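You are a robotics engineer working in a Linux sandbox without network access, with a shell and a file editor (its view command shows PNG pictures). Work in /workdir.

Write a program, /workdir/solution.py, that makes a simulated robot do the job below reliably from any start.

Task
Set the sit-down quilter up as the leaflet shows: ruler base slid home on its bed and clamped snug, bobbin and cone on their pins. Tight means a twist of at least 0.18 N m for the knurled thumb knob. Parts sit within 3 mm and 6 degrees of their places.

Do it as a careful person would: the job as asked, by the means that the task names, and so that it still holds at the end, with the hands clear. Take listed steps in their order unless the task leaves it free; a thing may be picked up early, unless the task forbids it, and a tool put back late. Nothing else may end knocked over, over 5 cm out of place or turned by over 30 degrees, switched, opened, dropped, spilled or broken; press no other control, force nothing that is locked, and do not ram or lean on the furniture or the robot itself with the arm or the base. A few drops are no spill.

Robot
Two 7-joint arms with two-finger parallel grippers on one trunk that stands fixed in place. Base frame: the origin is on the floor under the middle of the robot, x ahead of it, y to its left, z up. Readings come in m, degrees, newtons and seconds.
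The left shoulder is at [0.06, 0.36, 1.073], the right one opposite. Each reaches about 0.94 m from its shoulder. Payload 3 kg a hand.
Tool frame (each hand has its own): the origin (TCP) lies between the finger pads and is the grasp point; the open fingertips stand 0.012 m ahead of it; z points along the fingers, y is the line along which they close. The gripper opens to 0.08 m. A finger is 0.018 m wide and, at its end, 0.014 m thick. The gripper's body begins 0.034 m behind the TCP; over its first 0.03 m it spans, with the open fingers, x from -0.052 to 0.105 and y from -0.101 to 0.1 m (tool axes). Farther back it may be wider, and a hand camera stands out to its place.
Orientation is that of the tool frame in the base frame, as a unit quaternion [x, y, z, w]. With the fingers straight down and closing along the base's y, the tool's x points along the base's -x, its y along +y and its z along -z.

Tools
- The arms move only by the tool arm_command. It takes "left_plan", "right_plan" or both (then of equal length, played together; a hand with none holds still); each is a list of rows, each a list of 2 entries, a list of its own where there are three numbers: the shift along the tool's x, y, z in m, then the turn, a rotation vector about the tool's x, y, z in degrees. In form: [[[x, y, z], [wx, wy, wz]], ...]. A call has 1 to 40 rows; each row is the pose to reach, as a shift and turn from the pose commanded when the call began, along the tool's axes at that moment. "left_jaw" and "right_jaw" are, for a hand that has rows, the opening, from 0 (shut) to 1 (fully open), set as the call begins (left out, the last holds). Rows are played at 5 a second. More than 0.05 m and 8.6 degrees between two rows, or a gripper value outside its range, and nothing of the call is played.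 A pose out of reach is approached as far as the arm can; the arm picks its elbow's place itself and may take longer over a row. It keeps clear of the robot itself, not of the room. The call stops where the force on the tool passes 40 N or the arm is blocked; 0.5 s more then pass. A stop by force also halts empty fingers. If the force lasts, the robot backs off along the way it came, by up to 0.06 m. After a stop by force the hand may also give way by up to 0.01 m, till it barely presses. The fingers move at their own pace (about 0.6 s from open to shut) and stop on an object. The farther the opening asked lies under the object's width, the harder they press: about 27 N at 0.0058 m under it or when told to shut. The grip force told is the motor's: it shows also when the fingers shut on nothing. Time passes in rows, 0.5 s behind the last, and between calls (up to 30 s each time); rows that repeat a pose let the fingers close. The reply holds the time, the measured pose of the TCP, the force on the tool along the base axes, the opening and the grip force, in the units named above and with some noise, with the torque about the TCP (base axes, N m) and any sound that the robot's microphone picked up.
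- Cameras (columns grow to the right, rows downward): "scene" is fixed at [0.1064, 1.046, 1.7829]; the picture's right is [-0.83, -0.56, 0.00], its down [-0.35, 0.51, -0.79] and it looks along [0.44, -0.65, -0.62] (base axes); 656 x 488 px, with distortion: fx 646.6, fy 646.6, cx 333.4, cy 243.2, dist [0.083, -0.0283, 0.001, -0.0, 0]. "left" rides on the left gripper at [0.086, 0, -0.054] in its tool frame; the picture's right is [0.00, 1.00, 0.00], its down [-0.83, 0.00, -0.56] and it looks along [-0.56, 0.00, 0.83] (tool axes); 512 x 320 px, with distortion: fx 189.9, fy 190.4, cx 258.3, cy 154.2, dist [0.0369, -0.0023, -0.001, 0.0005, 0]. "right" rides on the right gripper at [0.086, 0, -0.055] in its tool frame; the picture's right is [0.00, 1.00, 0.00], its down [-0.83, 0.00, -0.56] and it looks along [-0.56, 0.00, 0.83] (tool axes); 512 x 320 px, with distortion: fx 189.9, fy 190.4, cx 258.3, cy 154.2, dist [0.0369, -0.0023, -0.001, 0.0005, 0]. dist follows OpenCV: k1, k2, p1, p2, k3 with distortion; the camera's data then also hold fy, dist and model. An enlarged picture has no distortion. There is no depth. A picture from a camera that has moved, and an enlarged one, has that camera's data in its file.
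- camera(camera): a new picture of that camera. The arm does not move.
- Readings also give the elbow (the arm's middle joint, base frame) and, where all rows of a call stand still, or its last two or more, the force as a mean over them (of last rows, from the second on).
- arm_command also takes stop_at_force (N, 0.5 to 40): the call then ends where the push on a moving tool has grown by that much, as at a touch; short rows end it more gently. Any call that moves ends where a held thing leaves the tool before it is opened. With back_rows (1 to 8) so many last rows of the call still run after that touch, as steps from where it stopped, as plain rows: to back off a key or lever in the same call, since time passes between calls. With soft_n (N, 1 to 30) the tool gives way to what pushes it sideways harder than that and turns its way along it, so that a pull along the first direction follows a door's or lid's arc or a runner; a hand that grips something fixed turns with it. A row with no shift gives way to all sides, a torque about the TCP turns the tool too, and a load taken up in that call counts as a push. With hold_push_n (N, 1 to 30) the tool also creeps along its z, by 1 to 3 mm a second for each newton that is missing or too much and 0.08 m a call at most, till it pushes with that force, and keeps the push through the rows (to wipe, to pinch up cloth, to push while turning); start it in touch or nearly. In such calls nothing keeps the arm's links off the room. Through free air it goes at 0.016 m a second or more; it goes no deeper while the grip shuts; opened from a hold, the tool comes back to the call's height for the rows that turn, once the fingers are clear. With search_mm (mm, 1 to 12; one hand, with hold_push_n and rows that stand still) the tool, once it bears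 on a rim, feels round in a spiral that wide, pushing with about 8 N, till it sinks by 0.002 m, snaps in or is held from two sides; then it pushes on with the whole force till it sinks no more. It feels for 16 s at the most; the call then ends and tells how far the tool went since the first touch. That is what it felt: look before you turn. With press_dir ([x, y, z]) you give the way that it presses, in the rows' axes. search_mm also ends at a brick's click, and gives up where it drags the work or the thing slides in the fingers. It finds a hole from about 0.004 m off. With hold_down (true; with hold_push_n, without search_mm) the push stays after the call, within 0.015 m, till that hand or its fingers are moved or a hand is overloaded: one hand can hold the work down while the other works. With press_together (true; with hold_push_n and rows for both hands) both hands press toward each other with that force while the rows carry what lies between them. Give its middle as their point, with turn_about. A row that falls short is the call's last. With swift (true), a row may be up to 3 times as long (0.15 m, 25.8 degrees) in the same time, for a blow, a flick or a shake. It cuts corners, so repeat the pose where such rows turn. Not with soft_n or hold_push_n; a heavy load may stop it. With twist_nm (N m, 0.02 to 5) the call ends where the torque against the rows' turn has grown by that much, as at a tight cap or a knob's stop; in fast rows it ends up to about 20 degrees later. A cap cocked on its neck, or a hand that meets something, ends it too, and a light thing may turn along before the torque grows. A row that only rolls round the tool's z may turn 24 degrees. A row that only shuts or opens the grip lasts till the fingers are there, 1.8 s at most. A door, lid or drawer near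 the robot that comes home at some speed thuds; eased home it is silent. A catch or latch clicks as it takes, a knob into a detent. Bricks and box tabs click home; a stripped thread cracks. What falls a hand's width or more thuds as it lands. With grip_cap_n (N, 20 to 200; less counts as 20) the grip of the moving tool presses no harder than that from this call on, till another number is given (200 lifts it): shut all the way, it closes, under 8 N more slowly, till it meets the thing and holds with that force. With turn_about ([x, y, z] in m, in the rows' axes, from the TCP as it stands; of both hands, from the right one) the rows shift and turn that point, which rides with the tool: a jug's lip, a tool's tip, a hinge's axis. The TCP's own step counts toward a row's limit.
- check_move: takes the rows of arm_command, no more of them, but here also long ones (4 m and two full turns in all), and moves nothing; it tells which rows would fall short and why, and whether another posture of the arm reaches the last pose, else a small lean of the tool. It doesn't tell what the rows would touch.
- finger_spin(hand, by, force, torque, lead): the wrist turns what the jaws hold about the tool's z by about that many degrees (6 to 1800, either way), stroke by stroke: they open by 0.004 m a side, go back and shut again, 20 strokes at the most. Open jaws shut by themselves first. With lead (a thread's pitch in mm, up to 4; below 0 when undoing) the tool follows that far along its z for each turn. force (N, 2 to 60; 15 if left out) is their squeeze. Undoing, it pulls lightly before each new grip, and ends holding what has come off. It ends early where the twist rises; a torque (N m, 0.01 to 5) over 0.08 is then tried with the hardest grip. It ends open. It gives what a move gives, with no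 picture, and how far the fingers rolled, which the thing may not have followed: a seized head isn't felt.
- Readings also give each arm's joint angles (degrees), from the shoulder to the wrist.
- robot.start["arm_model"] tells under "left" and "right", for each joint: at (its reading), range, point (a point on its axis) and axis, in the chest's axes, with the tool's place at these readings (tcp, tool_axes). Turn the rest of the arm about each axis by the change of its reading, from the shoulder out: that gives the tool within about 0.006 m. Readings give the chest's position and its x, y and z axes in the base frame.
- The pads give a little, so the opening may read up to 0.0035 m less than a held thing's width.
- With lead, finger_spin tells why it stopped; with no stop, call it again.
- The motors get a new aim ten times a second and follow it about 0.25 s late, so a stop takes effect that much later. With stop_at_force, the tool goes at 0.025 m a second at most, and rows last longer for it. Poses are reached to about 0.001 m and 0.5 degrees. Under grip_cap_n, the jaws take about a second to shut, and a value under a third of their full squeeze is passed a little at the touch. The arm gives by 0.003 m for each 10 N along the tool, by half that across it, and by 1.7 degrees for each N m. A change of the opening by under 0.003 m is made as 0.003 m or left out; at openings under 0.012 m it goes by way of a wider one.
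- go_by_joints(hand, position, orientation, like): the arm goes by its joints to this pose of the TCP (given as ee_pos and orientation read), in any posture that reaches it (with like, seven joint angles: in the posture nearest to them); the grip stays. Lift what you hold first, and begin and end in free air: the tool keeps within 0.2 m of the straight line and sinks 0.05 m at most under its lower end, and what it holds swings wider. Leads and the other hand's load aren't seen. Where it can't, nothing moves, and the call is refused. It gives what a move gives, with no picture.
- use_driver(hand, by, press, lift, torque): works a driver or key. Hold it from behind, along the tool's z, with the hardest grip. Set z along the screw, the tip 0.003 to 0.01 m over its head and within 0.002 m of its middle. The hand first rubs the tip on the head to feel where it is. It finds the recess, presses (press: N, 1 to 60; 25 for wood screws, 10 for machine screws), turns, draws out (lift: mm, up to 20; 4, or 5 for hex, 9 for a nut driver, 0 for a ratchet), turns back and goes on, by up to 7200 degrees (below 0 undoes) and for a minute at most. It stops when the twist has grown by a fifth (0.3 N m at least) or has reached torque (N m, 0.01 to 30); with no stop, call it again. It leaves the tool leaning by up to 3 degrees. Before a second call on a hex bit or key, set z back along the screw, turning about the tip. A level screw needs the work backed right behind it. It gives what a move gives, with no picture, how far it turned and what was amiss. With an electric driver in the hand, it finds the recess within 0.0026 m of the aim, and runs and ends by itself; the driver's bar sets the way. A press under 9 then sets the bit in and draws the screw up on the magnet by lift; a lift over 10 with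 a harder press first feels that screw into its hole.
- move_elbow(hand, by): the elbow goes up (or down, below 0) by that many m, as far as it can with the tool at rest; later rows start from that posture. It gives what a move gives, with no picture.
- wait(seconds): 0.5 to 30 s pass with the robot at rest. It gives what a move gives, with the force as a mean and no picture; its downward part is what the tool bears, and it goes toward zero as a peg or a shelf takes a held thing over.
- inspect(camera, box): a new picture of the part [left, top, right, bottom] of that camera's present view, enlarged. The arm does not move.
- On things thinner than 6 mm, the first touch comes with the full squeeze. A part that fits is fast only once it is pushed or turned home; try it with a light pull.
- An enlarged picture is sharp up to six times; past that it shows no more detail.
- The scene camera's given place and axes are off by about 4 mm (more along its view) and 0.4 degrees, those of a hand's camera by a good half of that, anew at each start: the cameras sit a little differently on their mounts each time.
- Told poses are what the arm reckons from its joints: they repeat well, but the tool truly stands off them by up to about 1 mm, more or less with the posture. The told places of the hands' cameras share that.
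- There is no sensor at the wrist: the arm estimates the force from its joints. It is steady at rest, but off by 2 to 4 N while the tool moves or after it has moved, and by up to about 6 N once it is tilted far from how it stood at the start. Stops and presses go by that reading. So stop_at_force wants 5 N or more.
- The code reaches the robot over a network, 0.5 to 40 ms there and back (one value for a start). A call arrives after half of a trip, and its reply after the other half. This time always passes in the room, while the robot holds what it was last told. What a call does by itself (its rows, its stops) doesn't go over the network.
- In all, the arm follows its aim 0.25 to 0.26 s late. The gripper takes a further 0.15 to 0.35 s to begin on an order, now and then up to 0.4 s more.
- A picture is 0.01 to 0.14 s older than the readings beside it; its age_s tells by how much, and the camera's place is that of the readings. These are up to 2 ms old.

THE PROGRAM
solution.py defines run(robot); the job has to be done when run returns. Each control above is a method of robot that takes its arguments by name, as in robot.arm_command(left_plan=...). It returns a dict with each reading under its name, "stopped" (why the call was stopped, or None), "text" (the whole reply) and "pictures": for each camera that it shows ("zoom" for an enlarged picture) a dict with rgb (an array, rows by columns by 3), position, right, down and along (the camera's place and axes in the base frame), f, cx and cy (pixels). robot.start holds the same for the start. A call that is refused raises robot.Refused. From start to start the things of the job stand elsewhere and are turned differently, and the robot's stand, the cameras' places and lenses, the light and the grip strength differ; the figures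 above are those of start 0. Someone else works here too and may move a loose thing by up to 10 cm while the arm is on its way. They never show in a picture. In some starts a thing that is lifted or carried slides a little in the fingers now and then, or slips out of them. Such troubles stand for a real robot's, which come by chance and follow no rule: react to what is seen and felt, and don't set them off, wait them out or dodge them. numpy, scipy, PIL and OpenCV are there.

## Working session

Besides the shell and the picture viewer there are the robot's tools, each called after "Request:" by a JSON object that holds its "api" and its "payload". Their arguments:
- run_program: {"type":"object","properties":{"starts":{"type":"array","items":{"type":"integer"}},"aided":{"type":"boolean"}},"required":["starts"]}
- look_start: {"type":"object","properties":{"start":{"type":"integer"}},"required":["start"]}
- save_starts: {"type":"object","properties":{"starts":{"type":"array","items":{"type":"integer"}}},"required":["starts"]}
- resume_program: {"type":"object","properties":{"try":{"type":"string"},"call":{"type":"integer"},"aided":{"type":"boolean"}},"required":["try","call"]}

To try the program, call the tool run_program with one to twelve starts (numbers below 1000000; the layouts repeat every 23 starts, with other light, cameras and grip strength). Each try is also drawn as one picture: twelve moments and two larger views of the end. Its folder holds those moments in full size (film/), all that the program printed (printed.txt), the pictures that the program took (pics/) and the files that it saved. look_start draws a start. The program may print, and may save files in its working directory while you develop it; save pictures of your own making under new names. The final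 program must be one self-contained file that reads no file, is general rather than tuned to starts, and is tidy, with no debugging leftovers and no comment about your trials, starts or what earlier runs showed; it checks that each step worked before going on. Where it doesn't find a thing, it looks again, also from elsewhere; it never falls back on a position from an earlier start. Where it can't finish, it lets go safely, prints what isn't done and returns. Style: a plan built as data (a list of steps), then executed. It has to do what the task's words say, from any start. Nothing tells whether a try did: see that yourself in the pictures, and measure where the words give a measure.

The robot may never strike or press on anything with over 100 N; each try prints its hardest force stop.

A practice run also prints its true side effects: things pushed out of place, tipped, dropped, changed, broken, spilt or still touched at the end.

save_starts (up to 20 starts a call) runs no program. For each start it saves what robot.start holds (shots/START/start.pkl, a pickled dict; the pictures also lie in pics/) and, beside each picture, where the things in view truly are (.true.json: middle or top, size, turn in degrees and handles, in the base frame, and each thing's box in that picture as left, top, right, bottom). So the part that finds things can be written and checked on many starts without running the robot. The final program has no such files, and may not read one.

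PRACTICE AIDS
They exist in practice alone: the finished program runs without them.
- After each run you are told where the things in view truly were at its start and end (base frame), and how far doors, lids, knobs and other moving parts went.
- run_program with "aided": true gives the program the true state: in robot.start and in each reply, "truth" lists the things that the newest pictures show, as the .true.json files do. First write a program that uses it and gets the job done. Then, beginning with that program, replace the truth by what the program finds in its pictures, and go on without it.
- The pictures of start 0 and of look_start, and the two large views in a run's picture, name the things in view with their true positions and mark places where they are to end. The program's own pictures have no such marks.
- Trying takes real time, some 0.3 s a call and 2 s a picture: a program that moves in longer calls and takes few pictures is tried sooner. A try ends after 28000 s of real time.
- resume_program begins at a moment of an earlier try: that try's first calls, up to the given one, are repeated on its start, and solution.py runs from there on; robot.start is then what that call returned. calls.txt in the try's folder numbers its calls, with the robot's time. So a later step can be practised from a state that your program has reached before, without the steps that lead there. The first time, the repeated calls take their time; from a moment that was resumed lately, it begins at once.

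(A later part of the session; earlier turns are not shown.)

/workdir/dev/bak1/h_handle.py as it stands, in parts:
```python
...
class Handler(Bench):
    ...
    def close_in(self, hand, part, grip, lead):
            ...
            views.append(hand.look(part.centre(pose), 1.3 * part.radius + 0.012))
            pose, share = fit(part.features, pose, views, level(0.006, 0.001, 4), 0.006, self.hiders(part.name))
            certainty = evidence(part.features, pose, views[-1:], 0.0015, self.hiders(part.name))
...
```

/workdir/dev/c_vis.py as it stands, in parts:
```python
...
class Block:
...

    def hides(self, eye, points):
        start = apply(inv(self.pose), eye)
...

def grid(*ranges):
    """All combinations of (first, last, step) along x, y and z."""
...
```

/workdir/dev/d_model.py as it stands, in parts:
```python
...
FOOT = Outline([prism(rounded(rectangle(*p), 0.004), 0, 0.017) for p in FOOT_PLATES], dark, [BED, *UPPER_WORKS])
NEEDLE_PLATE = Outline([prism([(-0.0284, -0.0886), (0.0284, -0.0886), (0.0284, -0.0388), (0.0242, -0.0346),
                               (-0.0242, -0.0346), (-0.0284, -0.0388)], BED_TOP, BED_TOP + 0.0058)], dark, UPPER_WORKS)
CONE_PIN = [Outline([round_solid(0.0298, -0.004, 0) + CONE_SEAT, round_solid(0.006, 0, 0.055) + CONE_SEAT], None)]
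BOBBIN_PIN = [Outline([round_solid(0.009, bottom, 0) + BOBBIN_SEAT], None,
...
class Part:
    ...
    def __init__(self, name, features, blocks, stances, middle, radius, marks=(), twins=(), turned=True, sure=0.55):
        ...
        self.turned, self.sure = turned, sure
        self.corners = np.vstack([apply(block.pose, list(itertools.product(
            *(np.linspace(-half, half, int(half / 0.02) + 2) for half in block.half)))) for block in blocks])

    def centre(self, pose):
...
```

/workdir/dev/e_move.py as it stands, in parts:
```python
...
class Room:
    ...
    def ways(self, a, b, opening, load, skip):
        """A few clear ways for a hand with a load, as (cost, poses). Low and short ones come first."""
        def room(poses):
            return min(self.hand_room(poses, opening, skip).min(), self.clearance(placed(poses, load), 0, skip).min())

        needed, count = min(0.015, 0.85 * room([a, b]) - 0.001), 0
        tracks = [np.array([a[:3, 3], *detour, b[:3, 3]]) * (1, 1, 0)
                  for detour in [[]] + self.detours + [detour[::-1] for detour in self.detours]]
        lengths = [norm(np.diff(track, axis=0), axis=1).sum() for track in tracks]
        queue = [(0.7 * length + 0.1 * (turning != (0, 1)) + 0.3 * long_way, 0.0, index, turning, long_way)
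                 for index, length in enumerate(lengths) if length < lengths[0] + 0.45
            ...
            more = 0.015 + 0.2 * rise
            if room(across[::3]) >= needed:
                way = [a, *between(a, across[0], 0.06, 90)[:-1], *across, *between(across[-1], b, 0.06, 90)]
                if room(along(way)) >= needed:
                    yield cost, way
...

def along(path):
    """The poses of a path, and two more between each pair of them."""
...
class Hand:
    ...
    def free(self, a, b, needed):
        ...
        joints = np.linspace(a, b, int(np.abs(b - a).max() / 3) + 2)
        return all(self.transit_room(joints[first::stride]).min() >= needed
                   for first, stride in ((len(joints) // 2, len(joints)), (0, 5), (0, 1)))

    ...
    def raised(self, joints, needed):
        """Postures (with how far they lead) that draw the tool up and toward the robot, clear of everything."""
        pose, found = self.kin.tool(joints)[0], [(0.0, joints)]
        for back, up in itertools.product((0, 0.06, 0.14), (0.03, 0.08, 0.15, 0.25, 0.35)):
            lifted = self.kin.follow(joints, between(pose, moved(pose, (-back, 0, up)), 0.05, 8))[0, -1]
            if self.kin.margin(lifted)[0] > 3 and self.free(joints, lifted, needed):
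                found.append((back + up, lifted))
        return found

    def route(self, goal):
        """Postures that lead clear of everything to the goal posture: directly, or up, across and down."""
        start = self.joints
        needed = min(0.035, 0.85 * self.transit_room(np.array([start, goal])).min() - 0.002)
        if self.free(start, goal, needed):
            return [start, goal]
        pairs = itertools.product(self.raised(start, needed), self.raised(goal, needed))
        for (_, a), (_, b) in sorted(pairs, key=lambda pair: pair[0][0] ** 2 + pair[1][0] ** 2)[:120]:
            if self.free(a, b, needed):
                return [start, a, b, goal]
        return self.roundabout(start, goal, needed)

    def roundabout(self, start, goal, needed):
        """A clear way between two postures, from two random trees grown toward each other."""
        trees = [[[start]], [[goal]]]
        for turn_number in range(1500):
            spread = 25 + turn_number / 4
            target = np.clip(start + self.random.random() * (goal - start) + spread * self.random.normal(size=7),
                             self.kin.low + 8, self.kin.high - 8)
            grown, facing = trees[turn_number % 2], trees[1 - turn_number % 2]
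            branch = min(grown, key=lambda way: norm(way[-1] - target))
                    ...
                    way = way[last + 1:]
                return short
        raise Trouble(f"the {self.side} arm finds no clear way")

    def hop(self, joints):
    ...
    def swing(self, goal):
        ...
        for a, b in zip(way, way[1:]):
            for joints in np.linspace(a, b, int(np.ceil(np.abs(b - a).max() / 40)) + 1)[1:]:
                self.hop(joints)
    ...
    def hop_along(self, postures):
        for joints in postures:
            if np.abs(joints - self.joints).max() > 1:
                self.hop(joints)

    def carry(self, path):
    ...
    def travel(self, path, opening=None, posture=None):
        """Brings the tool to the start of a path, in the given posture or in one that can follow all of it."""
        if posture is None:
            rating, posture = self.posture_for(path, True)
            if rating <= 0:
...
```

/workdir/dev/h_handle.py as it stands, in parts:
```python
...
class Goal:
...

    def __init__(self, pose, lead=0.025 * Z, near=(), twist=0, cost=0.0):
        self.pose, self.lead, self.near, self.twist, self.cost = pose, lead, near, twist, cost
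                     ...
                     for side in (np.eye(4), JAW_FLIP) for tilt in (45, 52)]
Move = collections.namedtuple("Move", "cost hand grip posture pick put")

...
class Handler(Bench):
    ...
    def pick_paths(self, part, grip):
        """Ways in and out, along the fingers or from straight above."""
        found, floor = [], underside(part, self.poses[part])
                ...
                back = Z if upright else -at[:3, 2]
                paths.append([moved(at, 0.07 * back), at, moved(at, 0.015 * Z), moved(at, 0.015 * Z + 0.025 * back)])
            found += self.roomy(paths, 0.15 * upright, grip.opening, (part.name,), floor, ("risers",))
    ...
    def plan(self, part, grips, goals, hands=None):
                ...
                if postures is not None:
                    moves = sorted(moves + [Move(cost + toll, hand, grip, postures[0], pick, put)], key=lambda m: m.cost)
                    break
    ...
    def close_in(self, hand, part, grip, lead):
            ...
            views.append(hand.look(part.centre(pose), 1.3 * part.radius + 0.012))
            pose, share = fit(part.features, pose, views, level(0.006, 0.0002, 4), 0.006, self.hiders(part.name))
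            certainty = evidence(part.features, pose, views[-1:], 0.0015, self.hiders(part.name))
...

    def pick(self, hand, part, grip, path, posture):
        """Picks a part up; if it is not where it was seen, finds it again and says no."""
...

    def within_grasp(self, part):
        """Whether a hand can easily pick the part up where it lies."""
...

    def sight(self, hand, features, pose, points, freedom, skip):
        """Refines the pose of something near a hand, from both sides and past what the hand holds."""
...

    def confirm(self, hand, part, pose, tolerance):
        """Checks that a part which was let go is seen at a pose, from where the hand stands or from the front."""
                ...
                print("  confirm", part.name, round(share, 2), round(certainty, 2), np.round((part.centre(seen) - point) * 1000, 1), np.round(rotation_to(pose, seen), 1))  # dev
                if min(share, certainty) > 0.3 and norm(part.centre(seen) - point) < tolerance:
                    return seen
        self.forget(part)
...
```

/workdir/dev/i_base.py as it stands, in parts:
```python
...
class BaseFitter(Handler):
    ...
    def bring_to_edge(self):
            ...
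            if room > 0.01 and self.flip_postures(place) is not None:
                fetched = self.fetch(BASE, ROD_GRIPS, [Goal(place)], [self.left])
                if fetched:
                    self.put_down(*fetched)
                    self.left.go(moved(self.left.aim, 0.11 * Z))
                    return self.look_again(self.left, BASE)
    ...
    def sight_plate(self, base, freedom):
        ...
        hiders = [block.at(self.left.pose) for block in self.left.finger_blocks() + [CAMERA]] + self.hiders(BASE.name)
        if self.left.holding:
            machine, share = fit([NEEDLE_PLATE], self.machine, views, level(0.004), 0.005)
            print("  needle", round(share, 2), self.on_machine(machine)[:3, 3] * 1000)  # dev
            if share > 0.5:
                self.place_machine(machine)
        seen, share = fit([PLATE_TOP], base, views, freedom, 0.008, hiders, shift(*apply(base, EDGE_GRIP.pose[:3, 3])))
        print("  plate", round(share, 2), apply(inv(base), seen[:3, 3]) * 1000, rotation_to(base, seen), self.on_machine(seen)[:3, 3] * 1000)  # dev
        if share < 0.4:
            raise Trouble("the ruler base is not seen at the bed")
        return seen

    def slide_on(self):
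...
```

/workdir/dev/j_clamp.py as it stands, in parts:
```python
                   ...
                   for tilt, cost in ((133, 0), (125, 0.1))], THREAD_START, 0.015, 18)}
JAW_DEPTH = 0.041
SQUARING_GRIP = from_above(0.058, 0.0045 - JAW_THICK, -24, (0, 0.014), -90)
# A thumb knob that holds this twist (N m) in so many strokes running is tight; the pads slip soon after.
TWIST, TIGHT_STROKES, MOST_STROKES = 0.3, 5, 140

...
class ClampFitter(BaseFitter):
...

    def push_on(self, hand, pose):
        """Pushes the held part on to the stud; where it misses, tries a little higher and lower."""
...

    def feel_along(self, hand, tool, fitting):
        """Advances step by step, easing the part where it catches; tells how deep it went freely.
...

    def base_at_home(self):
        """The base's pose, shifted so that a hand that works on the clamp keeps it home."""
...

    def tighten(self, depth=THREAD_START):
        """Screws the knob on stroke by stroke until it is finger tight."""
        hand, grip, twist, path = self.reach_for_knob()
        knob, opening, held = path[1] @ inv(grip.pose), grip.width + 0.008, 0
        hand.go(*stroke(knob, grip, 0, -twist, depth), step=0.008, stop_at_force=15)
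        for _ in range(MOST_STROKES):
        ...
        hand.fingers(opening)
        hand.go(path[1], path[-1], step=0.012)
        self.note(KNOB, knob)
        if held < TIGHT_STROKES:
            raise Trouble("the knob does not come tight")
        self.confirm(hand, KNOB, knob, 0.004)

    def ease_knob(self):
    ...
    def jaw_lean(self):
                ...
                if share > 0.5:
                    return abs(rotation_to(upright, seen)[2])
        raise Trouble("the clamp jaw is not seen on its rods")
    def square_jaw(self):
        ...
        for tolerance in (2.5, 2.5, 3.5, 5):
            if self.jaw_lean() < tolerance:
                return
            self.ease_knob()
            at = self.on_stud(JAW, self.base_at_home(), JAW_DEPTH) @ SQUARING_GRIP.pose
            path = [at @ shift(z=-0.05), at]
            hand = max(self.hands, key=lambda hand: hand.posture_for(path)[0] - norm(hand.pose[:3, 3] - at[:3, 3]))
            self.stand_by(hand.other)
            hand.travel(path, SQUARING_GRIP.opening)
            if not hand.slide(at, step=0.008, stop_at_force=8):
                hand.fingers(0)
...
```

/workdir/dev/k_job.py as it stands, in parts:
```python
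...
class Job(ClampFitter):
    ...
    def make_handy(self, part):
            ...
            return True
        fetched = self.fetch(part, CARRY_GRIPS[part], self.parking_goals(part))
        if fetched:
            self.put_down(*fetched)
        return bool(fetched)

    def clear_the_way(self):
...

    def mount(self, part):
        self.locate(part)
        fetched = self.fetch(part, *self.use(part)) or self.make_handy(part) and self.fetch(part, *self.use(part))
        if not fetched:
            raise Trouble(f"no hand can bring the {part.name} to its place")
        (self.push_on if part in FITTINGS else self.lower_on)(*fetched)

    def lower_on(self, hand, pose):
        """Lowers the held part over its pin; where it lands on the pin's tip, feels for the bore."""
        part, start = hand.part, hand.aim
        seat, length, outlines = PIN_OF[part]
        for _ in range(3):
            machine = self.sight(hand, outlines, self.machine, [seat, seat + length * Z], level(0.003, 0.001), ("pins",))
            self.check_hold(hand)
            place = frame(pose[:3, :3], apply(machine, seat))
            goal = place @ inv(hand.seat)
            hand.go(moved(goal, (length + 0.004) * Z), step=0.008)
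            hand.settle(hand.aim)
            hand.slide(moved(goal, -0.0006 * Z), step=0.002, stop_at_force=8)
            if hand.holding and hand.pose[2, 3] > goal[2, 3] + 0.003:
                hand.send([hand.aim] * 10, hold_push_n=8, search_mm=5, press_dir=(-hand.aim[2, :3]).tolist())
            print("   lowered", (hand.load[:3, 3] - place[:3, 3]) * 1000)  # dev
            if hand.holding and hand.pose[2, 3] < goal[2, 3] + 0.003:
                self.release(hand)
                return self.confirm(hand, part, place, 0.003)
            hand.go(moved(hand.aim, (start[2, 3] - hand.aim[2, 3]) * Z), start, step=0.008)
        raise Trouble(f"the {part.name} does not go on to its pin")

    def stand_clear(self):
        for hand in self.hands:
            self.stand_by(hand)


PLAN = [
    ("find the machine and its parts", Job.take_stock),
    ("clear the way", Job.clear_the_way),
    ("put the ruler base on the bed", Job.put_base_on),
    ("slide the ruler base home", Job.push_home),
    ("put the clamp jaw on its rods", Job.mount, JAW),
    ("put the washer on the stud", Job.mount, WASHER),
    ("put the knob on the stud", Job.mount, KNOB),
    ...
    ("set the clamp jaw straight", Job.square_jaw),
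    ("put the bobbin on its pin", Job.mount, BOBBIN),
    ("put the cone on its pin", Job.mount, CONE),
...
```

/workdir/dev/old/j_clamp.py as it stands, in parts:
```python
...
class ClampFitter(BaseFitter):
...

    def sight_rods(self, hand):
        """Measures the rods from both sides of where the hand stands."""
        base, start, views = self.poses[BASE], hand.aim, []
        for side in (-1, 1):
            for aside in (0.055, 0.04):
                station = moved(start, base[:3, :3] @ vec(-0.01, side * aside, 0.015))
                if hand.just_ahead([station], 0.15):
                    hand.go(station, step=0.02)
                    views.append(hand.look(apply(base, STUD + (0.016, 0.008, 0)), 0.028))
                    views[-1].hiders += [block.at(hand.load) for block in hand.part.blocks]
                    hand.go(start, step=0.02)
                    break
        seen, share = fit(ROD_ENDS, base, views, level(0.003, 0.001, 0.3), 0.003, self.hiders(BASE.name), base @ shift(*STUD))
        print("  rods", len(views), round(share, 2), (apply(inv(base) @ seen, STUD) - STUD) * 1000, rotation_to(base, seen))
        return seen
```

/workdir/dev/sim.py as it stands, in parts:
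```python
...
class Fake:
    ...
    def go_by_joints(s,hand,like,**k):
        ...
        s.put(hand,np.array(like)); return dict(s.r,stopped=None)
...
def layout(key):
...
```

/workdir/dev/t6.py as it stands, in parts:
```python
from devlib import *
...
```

View /workdir/pics/a.png

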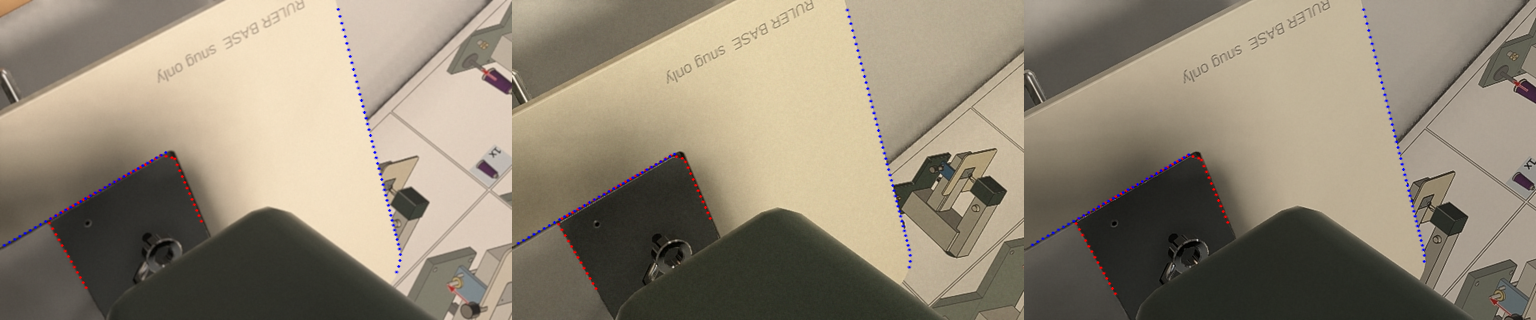

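```bash
cd /workdir/dev && mkdir -p bak2 && cp [a-k]_*.py bak2/ && python3 - <<'E'
from sub import sub
# ---- vision
sub('c_vis.py','''def grid(*ranges):''','''def pinpoint(features, pose, views, hiders):
    """Like fit, for a small and shiny thing that may be some millimetres off in any direction."""
    starts = [scan(features, views, [pose], grid((-0.007, 0.007, 0.0006), (-0.008, 0.008, 0.0006), (z, z + 0.001, 0.0005)),
                   0.0005, hiders)[1] for z in np.arange(-0.0058, 0.005, 0.0015)]
    fits = [fit(features, start, views, level(0.001, 0.001, 0.2), 0.001, [block.at(start @ inv(pose)) for block in hiders])
            for start in starts]
    return max(fits, key=lambda found: found[1])


def grid(*ranges):''')
sub('d_model.py','''NEEDLE_PLATE = Outline([prism([(-0.0284, -0.0886), (0.0284, -0.0886), (0.0284, -0.0388), (0.0242, -0.0346),
                               (-0.0242, -0.0346), (-0.0284, -0.0388)], BED_TOP, BED_TOP + 0.0058)], dark, UPPER_WORKS)
''','''NEEDLE_RIM = [(-0.0284, -0.0886), (0.0284, -0.0886), (0.0284, -0.0388), (0.0242, -0.0346), (-0.0242, -0.0346),
              (-0.0284, -0.0388)]
NEEDLE_PLATE, NEEDLE_TOP = (Outline([prism(NEEDLE_RIM, BED_TOP + bottom, BED_TOP + 0.0058)], dark, UPPER_WORKS)
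                            for bottom in (0, 0.0057))
''')
# ---- moving
sub('e_move.py','''        for joints in postures:
            if np.abs(joints - self.joints).max() > 1:
                self.hop(joints)
''','''        """Goes through the postures; a hop that would sag is split in two."""
        for joints in postures:
            middle = (self.joints + joints) / 2
            a, sagging, b = self.kin.tool([self.joints, middle, joints])
            straight = frame(sagging[:3, :3], (a[:3, 3] + b[:3, 3]) / 2)
            if straight[2, 3] - sagging[2, 3] > 0.005:
                self.hop(self.kin.follow(middle, [straight])[0, -1])
            if np.abs(joints - self.joints).max() > 1:
                self.hop(joints)
''')
sub('e_move.py','''        if posture is None:
            rating, posture = self.posture_for(path, True)''','''        if opening is not None and opening < self.gap - 0.005:
            self.fingers(opening)
        if posture is None:
            rating, posture = self.posture_for(path, True)''')
# ---- handling
f='h_handle.py'
sub(f,'lead=0.025 * Z','lead=0.015 * Z')
sub(f,'"cost hand grip posture pick put"','"cost hand grip postures pick put"')
sub(f,'''paths.append([moved(at, 0.07 * back), at, moved(at, 0.015 * Z), moved(at, 0.015 * Z + 0.025 * back)])''','''paths.append([moved(at, 0.07 * back), at, moved(at, 0.016 * Z)])''')
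sub(f,'''"""Ways in and out, along the fingers or from straight above."""''','''"""Ways in, along the fingers or from straight above, each with the lift that follows."""''')
sub(f,'hand, grip, postures[0], pick, put)]','hand, grip, postures, pick, put)]')
sub(f,'level(0.006, 0.0002, 4), 0.006','level(0.006, 0.001, 4), 0.006')
s=open(f).read()
a=s.index('    def pick(self'); b=s.index('    def within_grasp')
s=s[:a]+'''    def bring(self, part, move):
        """Picks a part up and carries it to where its approach begins; if it is gone, finds it again and says no."""
        _, hand, grip, postures, pick, put = move
        self.note(part, pick[1] @ inv(grip.pose))
        self.stand_by(hand.other)
        hand.travel(pick, grip.opening, postures[0])
        if self.close_in(hand, part, grip, pick[0][:3, 3] - pick[1][:3, 3]) and self.grasp(hand, part, grip):
            hand.go(moved(hand.aim, pick[2][:3, 3] - pick[1][:3, 3]), step=0.008)
            self.check_hold(hand)
            hand.carry(put)
            self.check_hold(hand)
            return True
        hand.go(pick[0], opening=grip.opening)
        self.look_again(hand, part)
        return False

    def relocate(self, part, grips, goals, hands=None):
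        """Sets a part down at one of the goals; tells whether a hand could."""
        for _ in range(4):
            move = self.plan(part, grips, goals, hands)
            if not move:
                return False
            if self.bring(part, move):
                self.put_down(move.hand, move.put[1] @ inv(move.grip.pose))
                return True
        raise Trouble(f"the {part.name} could not be gripped")

'''+s[b:]
a=s.index('    def sight(self'); b=s.index('    def confirm')
s=s[:a]+'''    def sight(self, hand, features, pose, points, *skip):
        """The pose of something as the hand, in its present posture, sees it from both sides and past what it holds."""
        start, views, points = hand.aim, [], apply(pose, points)
        hiders = self.hiders(*skip)
        for side in (-1, 1):
            for aside, back in ((0.05, 0.015), (0.035, 0.03), (0.03, 0.06), (0.03, 0.09), (0.015, 0.01), (0.02, 0.12), (0, 0)):
                station = start @ shift(0, side * aside, -back)
                load = [block.at(station @ hand.seat) for block in hand.part.blocks] if hand.part else []
                eye = apply(station, hand.mount[:3, 3])
                if not any(block.hides(eye, points).any() for block in load + hiders) and hand.just_ahead([station], 0.15, 0.015):
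                    hand.go(station, step=0.02)
                    views.append(hand.look(points.mean(0), 0.022 + norm(points[0] - points[-1]) / 2))
                    views[-1].hiders += load
                    hand.go(start, step=0.02)
                    break
        seen, share = pinpoint(features, pose, views, hiders)
        print("  sight", len(views), round(share, 2), np.round((apply(seen @ inv(pose), points[0]) - points[0]) * 1000, 1), np.round(rotation_to(pose, seen), 2))  # dev
        return seen if share > 0.45 else pose

    def release(self, hand, pose):
        """Lets go of the held part at a pose and draws the hand back."""
        hand.fingers(hand.width + 0.012)
        self.note(hand.part, pose)
        hand.part = None
        hand.go(hand.aim @ shift(z=-0.04), step=0.012)

    def put_down(self, hand, pose):
        """Lowers the held part on to its support and lets it go."""
        goal = pose @ inv(hand.seat)
        hand.go(moved(goal, 0.007 * Z), step=0.012)
        hand.slide(moved(goal, -0.001 * Z), step=0.002, stop_at_force=8)
        self.release(hand, pose)

'''+s[b:]
open(f,'w').write(s)
sub(f,'def confirm(self, hand, part, pose, tolerance):','def confirm(self, hand, part, pose):')
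sub(f,'''                if min(share, certainty) > 0.3 and norm(part.centre(seen) - point) < tolerance:
                    return seen''','''                if min(share, certainty) > 0.3 and norm(part.centre(seen) - point) < 0.006:
                    return''')
# ---- base
f='i_base.py'
sub(f,'''                fetched = self.fetch(BASE, ROD_GRIPS, [Goal(place)], [self.left])
                if fetched:
                    self.put_down(*fetched)
''','''                if self.relocate(BASE, ROD_GRIPS, [Goal(place)], [self.left]):
''')
sub(f,'''        if self.left.holding:
            machine, share = fit([NEEDLE_PLATE], self.machine, views, level(0.004), 0.005)
            print("  needle", round(share, 2), self.on_machine(machine)[:3, 3] * 1000)  # dev
            if share > 0.5:
                self.place_machine(machine)
        seen, share = fit([PLATE_TOP], base, views, freedom, 0.008, hiders, shift(*apply(base, EDGE_GRIP.pose[:3, 3])))
        print("  plate", round(share, 2), apply(inv(base), seen[:3, 3]) * 1000, rotation_to(base, seen), self.on_machine(seen)[:3, 3] * 1000)  # dev
        if share < 0.4:
            raise Trouble("the ruler base is not seen at the bed")
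        return seen
''','''        bare = self.left.holding
        machine, share = fit([NEEDLE_PLATE if bare else NEEDLE_TOP], self.machine, views, level(0.004), 0.006)
        seen, base_share = fit([PLATE_TOP], base, views, freedom, 0.008, hiders, shift(*apply(base, EDGE_GRIP.pose[:3, 3])))
        print("  needle", round(share, 2), self.on_machine(machine)[:3, 3] * 1000)  # dev
        print("  plate", round(base_share, 2), apply(inv(base), seen[:3, 3]) * 1000, rotation_to(base, seen), (inv(machine) @ seen)[:3, 3] * 1000)  # dev
        if min(share, base_share) < 0.4:
            raise Trouble("the ruler base is not seen at the bed")
        if bare:
            self.place_machine(machine)
        return self.machine @ inv(machine) @ seen
''')
sub(f,'''        self.stand_by(hand)
        self.check_home()

    def check_home(self):
        seen = self.sight_plate(self.poses[BASE], level(0.004, 0, 1))
        self.note(BASE, seen)
        if norm(apply(inv(self.on_bed(HOME)), seen[:3, 3])) > 0.002:
            raise Trouble("the ruler base is not home")
''','''        if not self.is_home():
            raise Trouble("the ruler base is not home")

    def is_home(self):
        self.stand_by(self.left)
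        self.note(BASE, self.sight_plate(self.poses[BASE], level(0.004, 0, 1)))
        x, y, _ = apply(inv(self.on_bed(HOME)), self.poses[BASE][:3, 3])
        return abs(x) < 0.0025 and y < 0.0015

    def keep_home(self):
        """Pushes the base home again if the work on its clamp has shifted it."""
        if not self.is_home():
            self.push_home()
''')
# ---- clamp
f='j_clamp.py'
s=open(f).read()
a=s.index('    def push_on(self'); b=s.index('    def feel_along')
s=s[:a]+'''    def sight_rods(self, hand):
        return self.sight(hand, ROD_ENDS, self.poses[BASE], [STUD, GUIDE], BASE.name)

    def push_on(self, hand, pose, base):
        """Pushes the held part on to the stud; where it misses, looks again and tries a little higher and lower."""
        part, start = hand.part, hand.aim
        spin = frame((inv(self.stud_goal(part).pose) @ pose)[:3, :3])
        for height in (0.0004, 0.0018, -0.001, 0.003, -0.0022):
            def tool(depth, rise=0.0, twist=0.0):
                seat = self.on_stud(part, moved(base, (height + rise) * Z), depth) @ turn(Z, twist) @ spin
                return seat @ inv(hand.seat)

            depth = self.feel_along(hand, tool, FITTINGS[part])
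            if depth >= FITTINGS[part].enough:
                hand.go(tool(depth - 0.0005, -0.0012))
                self.release(hand, self.on_stud(part, self.poses[BASE], depth))
                return self.confirm(hand, part, self.on_stud(part, base, depth))
            hand.go(tool(-0.008), start, step=0.003)
            base = self.sight_rods(hand)
            self.check_hold(hand)
        raise Trouble(f"the {part.name} does not go on to the stud")

'''+s[b:]
a=s.index('    def base_at_home'); b=s.index('    def tighten')
s=s[:a]+'''    def reach_for_knob(self, depth):
        """Brings up the hand that turns the knob farthest in one stroke.

        Gives the hand, its grip, that twist, and the pose in which it sees the knob end up.
        """
        base = self.poses[BASE]
        knob = self.on_stud(KNOB, base, THREAD_END)
        hands = sorted(self.hands, key=lambda hand: norm(hand.pose[:3, 3] - knob[:3, 3]))
        for hand, twist, grip in itertools.product(hands, (25, 18, 10), FITTINGS[KNOB].grips):
            goal = Goal(knob, -0.008 * base[:3, 0], (BASE.name,), twist)
            paths = sorted(self.put_paths(KNOB, grip, [goal]), key=lambda option: apart(hand.pose, option[1][1])[1])
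            for _, path in paths:
                if hand.posture_for(path[-1:] + path)[0] > 0.15:
                    self.stand_by(hand.other)
                    hand.travel(path[-1:] + path, grip.opening)
                    expected = self.on_stud(KNOB, base, depth)
                    seen = self.sight(hand, KNOB_ON_STUD, expected, [-0.002 * Z, (-0.016, 0, 0.03)], KNOB.name, WASHER.name, BASE.name)
                    miss = seen[:3, 3] - expected[:3, 3] - 0.0003 * base[:3, 1]
                    return hand, grip, twist, moved(path[1] @ inv(grip.pose), miss)
        raise Trouble("no hand can turn the knob")

'''+s[b:]
open(f,'w').write(s)
sub(f,'''        hand, grip, twist, path = self.reach_for_knob()
        knob, opening, held = path[1] @ inv(grip.pose), grip.width + 0.008, 0
''','''        hand, grip, twist, knob = self.reach_for_knob(depth)
        start, opening, held = hand.aim, grip.width + 0.008, 0
''')
sub(f,'''        hand.go(path[1], path[-1], step=0.012)
        self.note(KNOB, knob)
        if held < TIGHT_STROKES:
            raise Trouble("the knob does not come tight")
        self.confirm(hand, KNOB, knob, 0.004)
''','''        hand.go(knob @ grip.pose, start, step=0.012)
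        if held < TIGHT_STROKES:
            raise Trouble("the knob does not come tight")
        self.confirm(hand, KNOB, knob)
        for part, depth in ((JAW, JAW_DEPTH), (WASHER, THREAD_END + WASHER_THICK), (KNOB, THREAD_END)):
            self.note(part, self.on_stud(part, self.poses[BASE], depth))
''')
sub(f,'''        hand, grip, twist, path = self.reach_for_knob()
        back = stroke(path[1] @ inv(grip.pose), grip, twist, -twist, THREAD_END)
        hand.go(path[1], back[0], step=0.008, stop_at_force=15)''','''        hand, grip, twist, knob = self.reach_for_knob(THREAD_END)
        start, back = hand.aim, stroke(knob, grip, twist, -twist, THREAD_END)
        hand.go(knob @ grip.pose, back[0], step=0.008, stop_at_force=15)''')
sub(f,'''        hand.go(path[1], path[-1], step=0.012)

    def jaw_lean''','''        hand.go(knob @ grip.pose, start, step=0.012)

    def jaw_lean''')
sub(f,'return abs(rotation_to(upright, seen)[2])','return rotation_to(upright, seen)[2]')
sub(f,'''            if self.jaw_lean() < tolerance:
                return
            self.ease_knob()
            at = self.on_stud(JAW, self.base_at_home(), JAW_DEPTH) @ SQUARING_GRIP.pose
            path = [at @ shift(z=-0.05), at]
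''','''            lean = self.jaw_lean()
            if abs(lean) < tolerance:
                return
            self.ease_knob()
            upright, hole = self.on_stud(JAW, self.poses[BASE], JAW_DEPTH), shift(*JAW_HOLES[0][:2])
            leaning, at = upright @ hole @ turn(Z, lean) @ inv(hole), upright @ SQUARING_GRIP.pose
            path = [at @ shift(z=-0.05), at]
''')
sub(f,'''            if not hand.slide(at, step=0.008, stop_at_force=8):''','''            seen = self.sight(hand, JAW.features, leaning, [(-0.026, 0, 0.001), (0.026, 0, 0.001)], JAW.name)
            if not hand.slide(moved(at, seen[:3, 3] - leaning[:3, 3]), step=0.008, stop_at_force=8):''')
sub(f,'''JAW_DEPTH = 0.041
''','''JAW_DEPTH = 0.041
KNOB_ON_STUD = [Outline(KNOB.features[0].solids, None, keep=lambda points: points[:, 2] < KNOB_LENGTH - 0.008),
                Outline([WASHER.features[0].solids[0] + KNOB_LENGTH * Z], yellow, KNOB.blocks)]
''')
# ---- job
f='k_job.py'
sub(f,'''        fetched = self.fetch(part, CARRY_GRIPS[part], self.parking_goals(part))
        if fetched:
            self.put_down(*fetched)
        return bool(fetched)
''','''        return self.relocate(part, CARRY_GRIPS[part], self.parking_goals(part))
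''')
s=open(f).read()
a=s.index('    def mount(self'); b=s.index('    def stand_clear')
s=s[:a]+'''    def mount(self, part):
        """Looks at the stud or pin with the empty hand, then brings the part and puts it on."""
        self.locate(part)
        for _ in range(4):
            move = self.plan(part, *self.use(part)) or self.make_handy(part) and self.plan(part, *self.use(part))
            if not move:
                raise Trouble(f"no hand can bring the {part.name} to its place")
            hand, pose = move.hand, move.put[1] @ inv(move.grip.pose)
            self.stand_by(hand.other)
            hand.travel(move.put, move.grip.opening, move.postures[-1])
            holder = self.sight_rods(hand) if part in FITTINGS else self.sight_pin(hand, part)
            if self.bring(part, move):
                return (self.push_on if part in FITTINGS else self.lower_on)(hand, pose, holder)
        raise Trouble(f"the {part.name} could not be gripped")

    def sight_pin(self, hand, part):
        seat, length, outlines = PIN_OF[part]
        return self.sight(hand, outlines, self.machine, [seat, seat + length * Z], "pins")

    def lower_on(self, hand, pose, machine):
        """Lowers the held part over its pin; where it lands on the pin's tip, feels for the bore."""
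        part, start = hand.part, hand.aim
        seat, length, _ = PIN_OF[part]
        for _ in range(3):
            place = frame(pose[:3, :3], apply(machine, seat))
            goal = place @ inv(hand.seat)
            hand.go(moved(goal, (length + 0.004) * Z), step=0.008)
            hand.settle(hand.aim)
            hand.slide(moved(goal, -0.0006 * Z), step=0.002, stop_at_force=8)
            if hand.holding and hand.pose[2, 3] > goal[2, 3] + 0.004:
                hand.send([hand.aim] * 10, hold_push_n=8, search_mm=5, press_dir=(-hand.aim[2, :3]).tolist())
            print("   lowered", (hand.load[:3, 3] - place[:3, 3]) * 1000)  # dev
            if not hand.holding or hand.pose[2, 3] < goal[2, 3] + 0.004:
                self.release(hand, pose)
                return self.confirm(hand, part, place)
            hand.go(moved(hand.aim, (start[2, 3] - hand.aim[2, 3]) * Z), start, step=0.008)
            machine = self.sight_pin(hand, part)
            self.check_hold(hand)
        raise Trouble(f"the {part.name} does not go on to its pin")

'''+s[b:]
open(f,'w').write(s)
sub(f,'''    ("put the bobbin''','''    ("see that the ruler base is still home", Job.keep_home),
    ("put the bobbin''')
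sub('sim.py','''def fit(f,pose,*a,**k): return pose,1.0''','''def fit(f,pose,*a,**k): return pose,1.0
pinpoint=fit''')
E
grep -n "fetch\|base_at_home\|check_home" [a-k]_*.py; (OMP_NUM_THREADS=1 python3 sim.py 0 2 4 6 8 10 > /tmp/s1.txt 2>&1 &  OMP_NUM_THREADS=1 python3 sim.py 1 3 5 7 9 11 > /tmp/s2.txt 2>&1; wait); cat /tmp/s1.txt /tmp/s2.txt
```

```text
Still running in the background as job /tmp/bash_jobs.1000/f63e6702a69e (pid 8818).
```

```bash
cat /tmp/bash_jobs.1000/f63e6702a69e/stdout /tmp/bash_jobs.1000/f63e6702a69e/stderr | cut -c1-330
```

```text
0 M(0.83,0.21) bob(-212,-188) con(-147,-445) ok 66s calls 368 knobL:11x27 baseL:5x15 baseL:24x40 jawL:15x34 sherL:14x80 knobL:5x31 bbinR:3x61 coneR:4x76 
2 M(0.78,0.11) bob(-56,93) con(27,-556) ok 284s calls 426 knobR:9x47 bbinR:17x64 jawL:4x31 baseL:4x15 baseL:24x40 jawL:9x41 sherL:13x101 knobR:12x87 bbinR:10x67 coneR:8x86 [('NEAR', 4, None, 0)]
4 M(0.78,0.11) bob(-48,97) con(-193,-497) ok 302s calls 448 knobL:9x28 bbinL:10x79 jawR:16x86 sherR:5x43 baseL:6x14 baseL:25x41 jawR:13x83 sherR:14x86 knobL:5x31 bbinR:5x65 coneR:6x83 
6 M(0.78,0.11) bob(-75,-183) con(13,-493) ok 209s calls 440 knobR:9x28 bbinR:11x28 jawR:15x85 baseL:7x15 baseL:25x41 jawR:13x78 sherL:13x79 knobR:5x32 bbinR:9x67 coneR:12x90 [('NEAR', 1, 'bobbin', 3)]
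8 M(0.88,0.06) bob(-93,-206) con(-91,-516) ok 146s calls 432 knobR:10x27 bbinR:10x28 jawL:12x30 baseL:5x15 baseL:25x40 jawL:17x95 sherL:12x29 knobR:5x32 bbinR:8x67 coneR:6x83 
10 M(0.78,0.16) bob(79,-376) con(-93,-197) ok 102s calls 443 coneR:8x28 knobL:9x28 jawL:5x43 baseL:4x14 baseL:28x40 jawL:8x36 sherL:15x102 knobL:5x31 bbinR:17x117 coneR:5x80 
1 M(0.78,0.11) bob(-228,-199) con(-133,-458) ok 303s calls 404 knobL:9x28 jawR:16x86 baseL:5x15 baseL:25x41 jawR:14x78 sherL:14x43 knobL:7x31 bbinR:4x63 coneR:5x80 
3 M(0.78,0.11) bob(73,-53) con(-163,-187) ok 139s calls 444 coneR:11x81 knobL:9x28 bbinL:15x45 baseL:6x15 baseL:25x41 jawL:9x41 sherL:13x59 knobR:5x32 bbinR:6x66 coneR:5x80 [('NEAR', 5, None, 2), ('NEAR', 5, None, 1), ('NEAR', 5, None, 1)]
5 M(0.78,0.31) bob(-186,-188) con(59,-460) ok 106s calls 408 knobL:11x35 jawL:13x66 baseL:4x15 baseL:25x41 jawR:12x77 sherR:12x60 knobL:7x26 bbinL:3x61 coneR:12x89 
7 M(0.78,0.11) bob(-76,-58) con(-183,-198) ok 170s calls 376 coneR:8x62 knobR:10x36 bbinR:5x27 baseL:5x14 baseL:25x40 jawL:9x57 sherL:10x59 knobL:7x26 bbinR:3x61 coneR:5x80 [('NEAR', 1, 'cone', -1), ('NEAR', 1, 'cone', 3), ('NEAR', 1, 'cone', -5), ('NEAR', 1, 'bobbin', 2)]
9 M(0.78,0.01) bob(-96,-110) con(-161,-146) ok 52s calls 406 coneR:11x81 knobR:11x35 bbinR:2x15 baseL:4x14 baseL:25x40 jawR:9x57 sherR:12x60 knobR:7x26 bbinR:4x63 coneR:5x80 
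11 M(0.78,0.11) bob(97,40) con(-40,-477) ok 280s calls 440 knobR:9x28 bbinL:9x44 jawR:13x66 baseL:6x15 baseL:27x41 jawR:12x56 sherL:15x102 knobL:5x32 bbinR:8x66 coneR:12x89 
```

```bash
cd /workdir/dev && cat > t64.py <<'E'
import sys
key=sys.argv[1]; last=int(sys.argv[2]); sys.argv=sys.argv[:1]
exec(open('sim.py').read().split("if __name__")[0])
np.set_printoptions(precision=0,suppress=True)
R,J=make(key)
g0=Fake.go_by_joints
def g(s,hand,like,**k):
    H=s.J.__dict__[hand]; q=np.linspace(H.joints,like,7); T=H.kin.tool(q); n=len(s.worst)
    per={nm:min((b.distance(placed(T@H.seat,H.part.corners)).min() for b in bl)) for nm,bl in H.room.things.items()} if H.part else {}
    r=g0(s,hand,like,**k)
    if len(s.worst)>n:
        print(s.worst[-1],'arm',H.arm_room(q)*1000,'hand',H.room.hand_room(T,H.gap)*1000,'gap',H.gap,'q',q[0],q[-1],'T',T[0,:3,3]*1000,T[-1,:3,3]*1000,{k:round(v*1000) for k,v in per.items() if v<0.01})
        if H.part: print(H.room.clearance(placed(T@H.seat,H.part.corners),0)*1000)
    return r
Fake.go_by_joints=g
for n,(name,*step) in enumerate(PLAN[:last+1]):
    if n: R.step=n; print('STEP',name); step[0](J,*step[1:])
E
(OMP_NUM_THREADS=1 python3 t64.py 7 1 > /tmp/s1.txt 2>&1 &  OMP_NUM_THREADS=1 python3 t64.py 3 5 > /tmp/s2.txt 2>&1; wait); cat /tmp/s1.txt /tmp/s2.txt | grep -v -E "^plan|feel|sight|needle|plate"
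```

```text
STEP clear the way
park cone [-0. -0.  0.] 0.95
('NEAR', 1, 'cone', -1) arm [103. 103. 104. 104. 104. 105. 106.] hand [65. 62. 59. 58. 57. 56. 55.] gap 0.0216 q [ 23.  26.   4. 117.  -3.  37.  73.] [ 25.  20.   2. 117.  -1.  43.  72.] T [594. -92. 857.] [594. -92. 910.] {'machine': -1}
[-1.  7. 16. 25. 34. 39. 42.]
('NEAR', 1, 'cone', 3) arm [266. 265. 264. 263. 263. 262. 261.] hand [65. 61. 59. 57. 57. 57. 57.] gap 0.0216 q [ 19.  15.  -2. 124.   1.  40.  62.] [ 15.  13.  -2. 127.   1.  39.  57.] T [ 595. -189.  910.] [ 596. -238.  910.] {'pins': 3}
[20. 23. 22. 16. 10.  8.  3.]
('NEAR', 1, 'cone', -5) arm [261. 260. 259. 259. 258. 257. 257.] hand [57. 56. 56. 56. 56. 56. 56.] gap 0.0216 q [ 15.  13.  -2. 127.   1.  39.  57.] [ 10.  12.  -2. 129.   1.  39.  52.] T [ 596. -238.  910.] [ 596. -286.  910.] {'pins': -4}
[ 3. -4. -0.  8.  9. 13. 19.]
park knob [-0. -0.  0.] 1.96
park bobbin [-0. -0.  0.] 3.5
park bobbin [-0. -0.  0.] 2.73
park bobbin [-0. -1.  0.] 3.08
('NEAR', 1, 'bobbin', 2) arm [86. 87. 90. 94. 96. 96. 96.] hand [ 6.  5.  3.  2.  5. 10. 18.] gap 0.025 q [   9.   81.   61.   66. -109.   90.  -58.] [  -4.   76.   62.   87. -114.   84.  -58.] T [698.  51. 786.] [683.  10. 786.] {}
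[25. 22. 21. 19. 16. 15. 18.]
STEP clear the way
park cone [-0. -0.  0.] 1.06
park knob [-0. -0.  0.] 1.51
drag bobbin left 0.34 [0. 0. 0.] [[-0.98, -0.17, -0.12], [0.21, -0.82, -0.53]]
park bobbin [-0. -0.  0.] 2.54
park bobbin [-0. -0.  0.] 1.72
STEP put the ruler base on the bed
STEP slide the ruler base home
STEP put the clamp jaw on its rods
STEP put the washer on the stud
('NEAR', 5, None, 2) arm [65. 72. 79. 82. 77. 72. 68.] hand [26. 18.  7.  2.  6. 11.  9.] gap 0.032799999999999996 q [ 88.  91. -63.  79. 151. -21.  91.] [ 90.  82. -64.  91. 122.  -0.  69.] T [666.  17. 842.] [697. -11. 892.] {}
('NEAR', 5, None, 1) arm [68. 60. 52. 45. 38. 31. 25.] hand [ 9. 10. 12. 13. 10.  3.  1.] gap 0.032799999999999996 q [ 90.  82. -64.  91. 122.  -0.  69.] [ 93.  74. -66. 103.  94.  21.  47.] T [697. -11. 892.] [679.   7. 878.] {}
('NEAR', 5, None, 1) arm [25. 20. 15. 10.  7.  4.  2.] hand [ 1.  8. 20. 33. 32. 39. 54.] gap 0.032799999999999996 q [ 93.  74. -66. 103.  94.  21.  47.] [ 95.  65. -67. 116.  65.  41.  25.] T [679.   7. 878.] [605.  84. 837.] {}
```

```bash
cd /workdir/dev && python3 - <<'E'
from sub import sub
sub('d_model.py','''        self.corners = np.vstack([apply(block.pose, list(itertools.product(
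            *(np.linspace(-half, half, int(half / 0.02) + 2) for half in block.half)))) for block in blocks])
''','''        self.corners = np.vstack([block.points() for block in blocks])
''')
sub('c_vis.py','''    def hides(self, eye, points):''','''    def points(self):
        """Points that stand in for the block when it is moved past others."""
        counts = (self.half / 0.02).astype(int) + 2 + np.array([1, 1, 0]) * (self.corner > 0)
        points = np.array(list(itertools.product(*map(np.linspace, -self.half, self.half, counts))))
        if self.corner:
            points[:, :2] /= np.maximum(norm(points[:, :2], axis=1, keepdims=True) / self.corner, 1)
        return apply(self.pose, points)

    def hides(self, eye, points):''')
f='e_move.py'
sub(f,'''        def room(poses):
            return min(self.hand_room(poses, opening, skip).min(), self.clearance(placed(poses, load), 0, skip).min())

        needed, count = min(0.015, 0.85 * room([a, b]) - 0.001), 0
''','''        def room(poses):
            return np.minimum(self.hand_room(poses, opening, skip), self.clearance(placed(poses, load), 0, skip))

        def clear(poses):
            return np.all(room(poses) >= needed(np.array(poses)[:, :3, 3]))

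        needed, count = allowance([a[:3, 3], b[:3, 3]], room([a, b]), 0.1, 0.013), 0
''')
sub(f,'if room(across[::3]) >= needed:','if clear(across[::3]):')
sub(f,'if room(along(way)) >= needed:','if clear(along(way)):')
sub(f,'''def along(path):''','''def allowance(ends, rooms, growth, ample):
    """The clearance that is asked for on a way: ample, but near its ends little more than there is at them."""
    return lambda places: np.minimum(ample, (0.85 * rooms - 0.002 + growth * norm(places[:, None] - ends, axis=-1)).min(1))


def along(path):''')
sub(f,'''        return all(self.transit_room(joints[first::stride]).min() >= needed
                   for first, stride in ((len(joints) // 2, len(joints)), (0, 5), (0, 1)))''','''        return all(np.all(self.transit_room(some) >= needed(some)) for some in (joints[[len(joints) // 2]], joints[::5], joints))''')
sub(f,'''        """Postures (with how far they lead) that draw the tool up and toward the robot, clear of everything."""
        pose, found = self.kin.tool(joints)[0], [(0.0, joints)]
        for back, up in itertools.product((0, 0.06, 0.14), (0.03, 0.08, 0.15, 0.25, 0.35)):
            lifted = self.kin.follow(joints, between(pose, moved(pose, (-back, 0, up)), 0.05, 8))[0, -1]
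            if self.kin.margin(lifted)[0] > 3 and self.free(joints, lifted, needed):
                found.append((back + up, lifted))
        return found
''','''        """Postures (with how far they lead) that draw the tool back and up, clear of everything."""
        pose, found = self.kin.tool(joints)[0], [(0.0, joints)]
        for back, up in itertools.product((0 * X, -0.07 * pose[:3, 2], -0.06 * X, -0.14 * X), (0.02, 0.08, 0.15, 0.25, 0.35)):
            lifted = self.kin.follow(joints, between(pose, moved(pose, back + up * Z), 0.05, 8))[0, -1]
            if self.kin.margin(lifted)[0] > 3 and self.free(joints, lifted, needed):
                found.append((norm(back) + up, lifted))
        return found
''')
sub(f,'''        start = self.joints
        needed = min(0.035, 0.85 * self.transit_room(np.array([start, goal])).min() - 0.002)
        if self.free(start, goal, needed):
            return [start, goal]
        pairs = itertools.product(self.raised(start, needed), self.raised(goal, needed))
        for (_, a), (_, b) in sorted(pairs, key=lambda pair: pair[0][0] ** 2 + pair[1][0] ** 2)[:120]:
            if self.free(a, b, needed):
                return [start, a, b, goal]
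        return self.roundabout(start, goal, needed)

    def roundabout(self, start, goal, needed):
        """A clear way between two postures, from two random trees grown toward each other."""
        trees = [[[start]], [[goal]]]
        for turn_number in range(1500):''','''        start = self.joints
        for growth, ample in ((0.0004, 0.03), (0.0001, 0.015)):
            needed = allowance([start, goal], self.transit_room(np.array([start, goal])), growth, ample)
            if self.free(start, goal, needed):
                return [start, goal]
            exits = [self.raised(end, needed) for end in (start, goal)]
            for (_, a), (_, b) in sorted(itertools.product(*exits), key=lambda pair: pair[0][0] ** 2 + pair[1][0] ** 2)[:150]:
                if self.free(a, b, needed):
                    return [start, a, b, goal]
            way = self.roundabout([[[end, joints] for _, joints in found] for end, found in zip((start, goal), exits)], needed)
            if way:
                return way
        raise Trouble(f"the {self.side} arm finds no clear way")

    def roundabout(self, trees, needed):
        """A clear way between the roots of two trees of postures, grown at random toward each other, or None."""
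        start, goal = (tree[0][0] for tree in trees)
        for turn_number in range(1000):''')
sub(f,'''                return short
        raise Trouble(f"the {self.side} arm finds no clear way")
''','''                return short
        return None
''')
sub(f,'''            for joints in np.linspace(a, b, int(np.ceil(np.abs(b - a).max() / 40)) + 1)[1:]:''','''            for joints in np.linspace(a, b, int(np.ceil(np.abs(b - a).max() / 40)) + 1)[1:]:''')
sub('sim.py','if room.min()<0.003:','if room.min()<0.005:')
E
(OMP_NUM_THREADS=1 python3 sim.py 7 0 9 > /tmp/s1.txt 2>&1 &  OMP_NUM_THREADS=1 python3 sim.py 3 2 > /tmp/s2.txt 2>&1; wait); cat /tmp/s1.txt /tmp/s2.txt | cut -c1-330
```

```text
7 M(0.78,0.11) bob(-76,-58) con(-183,-198) ok 352s calls 396 coneR:10x79 knobR:10x36 bbinR:6x43 baseL:5x14 baseL:25x40 jawL:9x57 sherL:10x61 knobL:7x26 bbinR:4x63 coneR:5x80 [('NEAR', 1, 'bobbin', 4)]
0 M(0.83,0.21) bob(-212,-188) con(-147,-445) ok 62s calls 370 knobL:11x28 baseL:5x15 baseL:24x40 jawL:15x34 sherL:14x82 knobL:5x31 bbinR:3x61 coneR:4x76 
9 M(0.78,0.01) bob(-96,-110) con(-161,-146) ok 61s calls 403 coneR:11x80 knobR:11x35 bbinR:2x15 baseL:4x14 baseL:25x40 jawR:12x58 sherR:12x62 knobR:7x26 bbinR:4x63 coneR:5x80 
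3 M(0.78,0.11) bob(73,-53) con(-163,-187) ok 266s calls 452 coneR:11x81 knobL:9x28 bbinL:16x64 baseL:6x15 baseL:25x41 jawL:9x41 sherL:13x61 knobR:5x32 bbinR:6x66 coneR:5x80 [('NEAR', 5, None, 2), ('NEAR', 5, 'washer', 3), ('NEAR', 5, 'washer', 3)]
2 M(0.78,0.11) bob(-56,93) con(27,-556) ok 305s calls 436 knobR:9x47 bbinR:18x64 jawL:4x31 baseL:4x15 baseL:24x40 jawL:9x41 sherL:13x45 knobR:12x87 bbinR:10x67 coneR:12x89 [('NEAR', 4, None, 4)]
```

```bash
cd /workdir/dev && ./mk.sh x0.py
```

```text
(no output)
```

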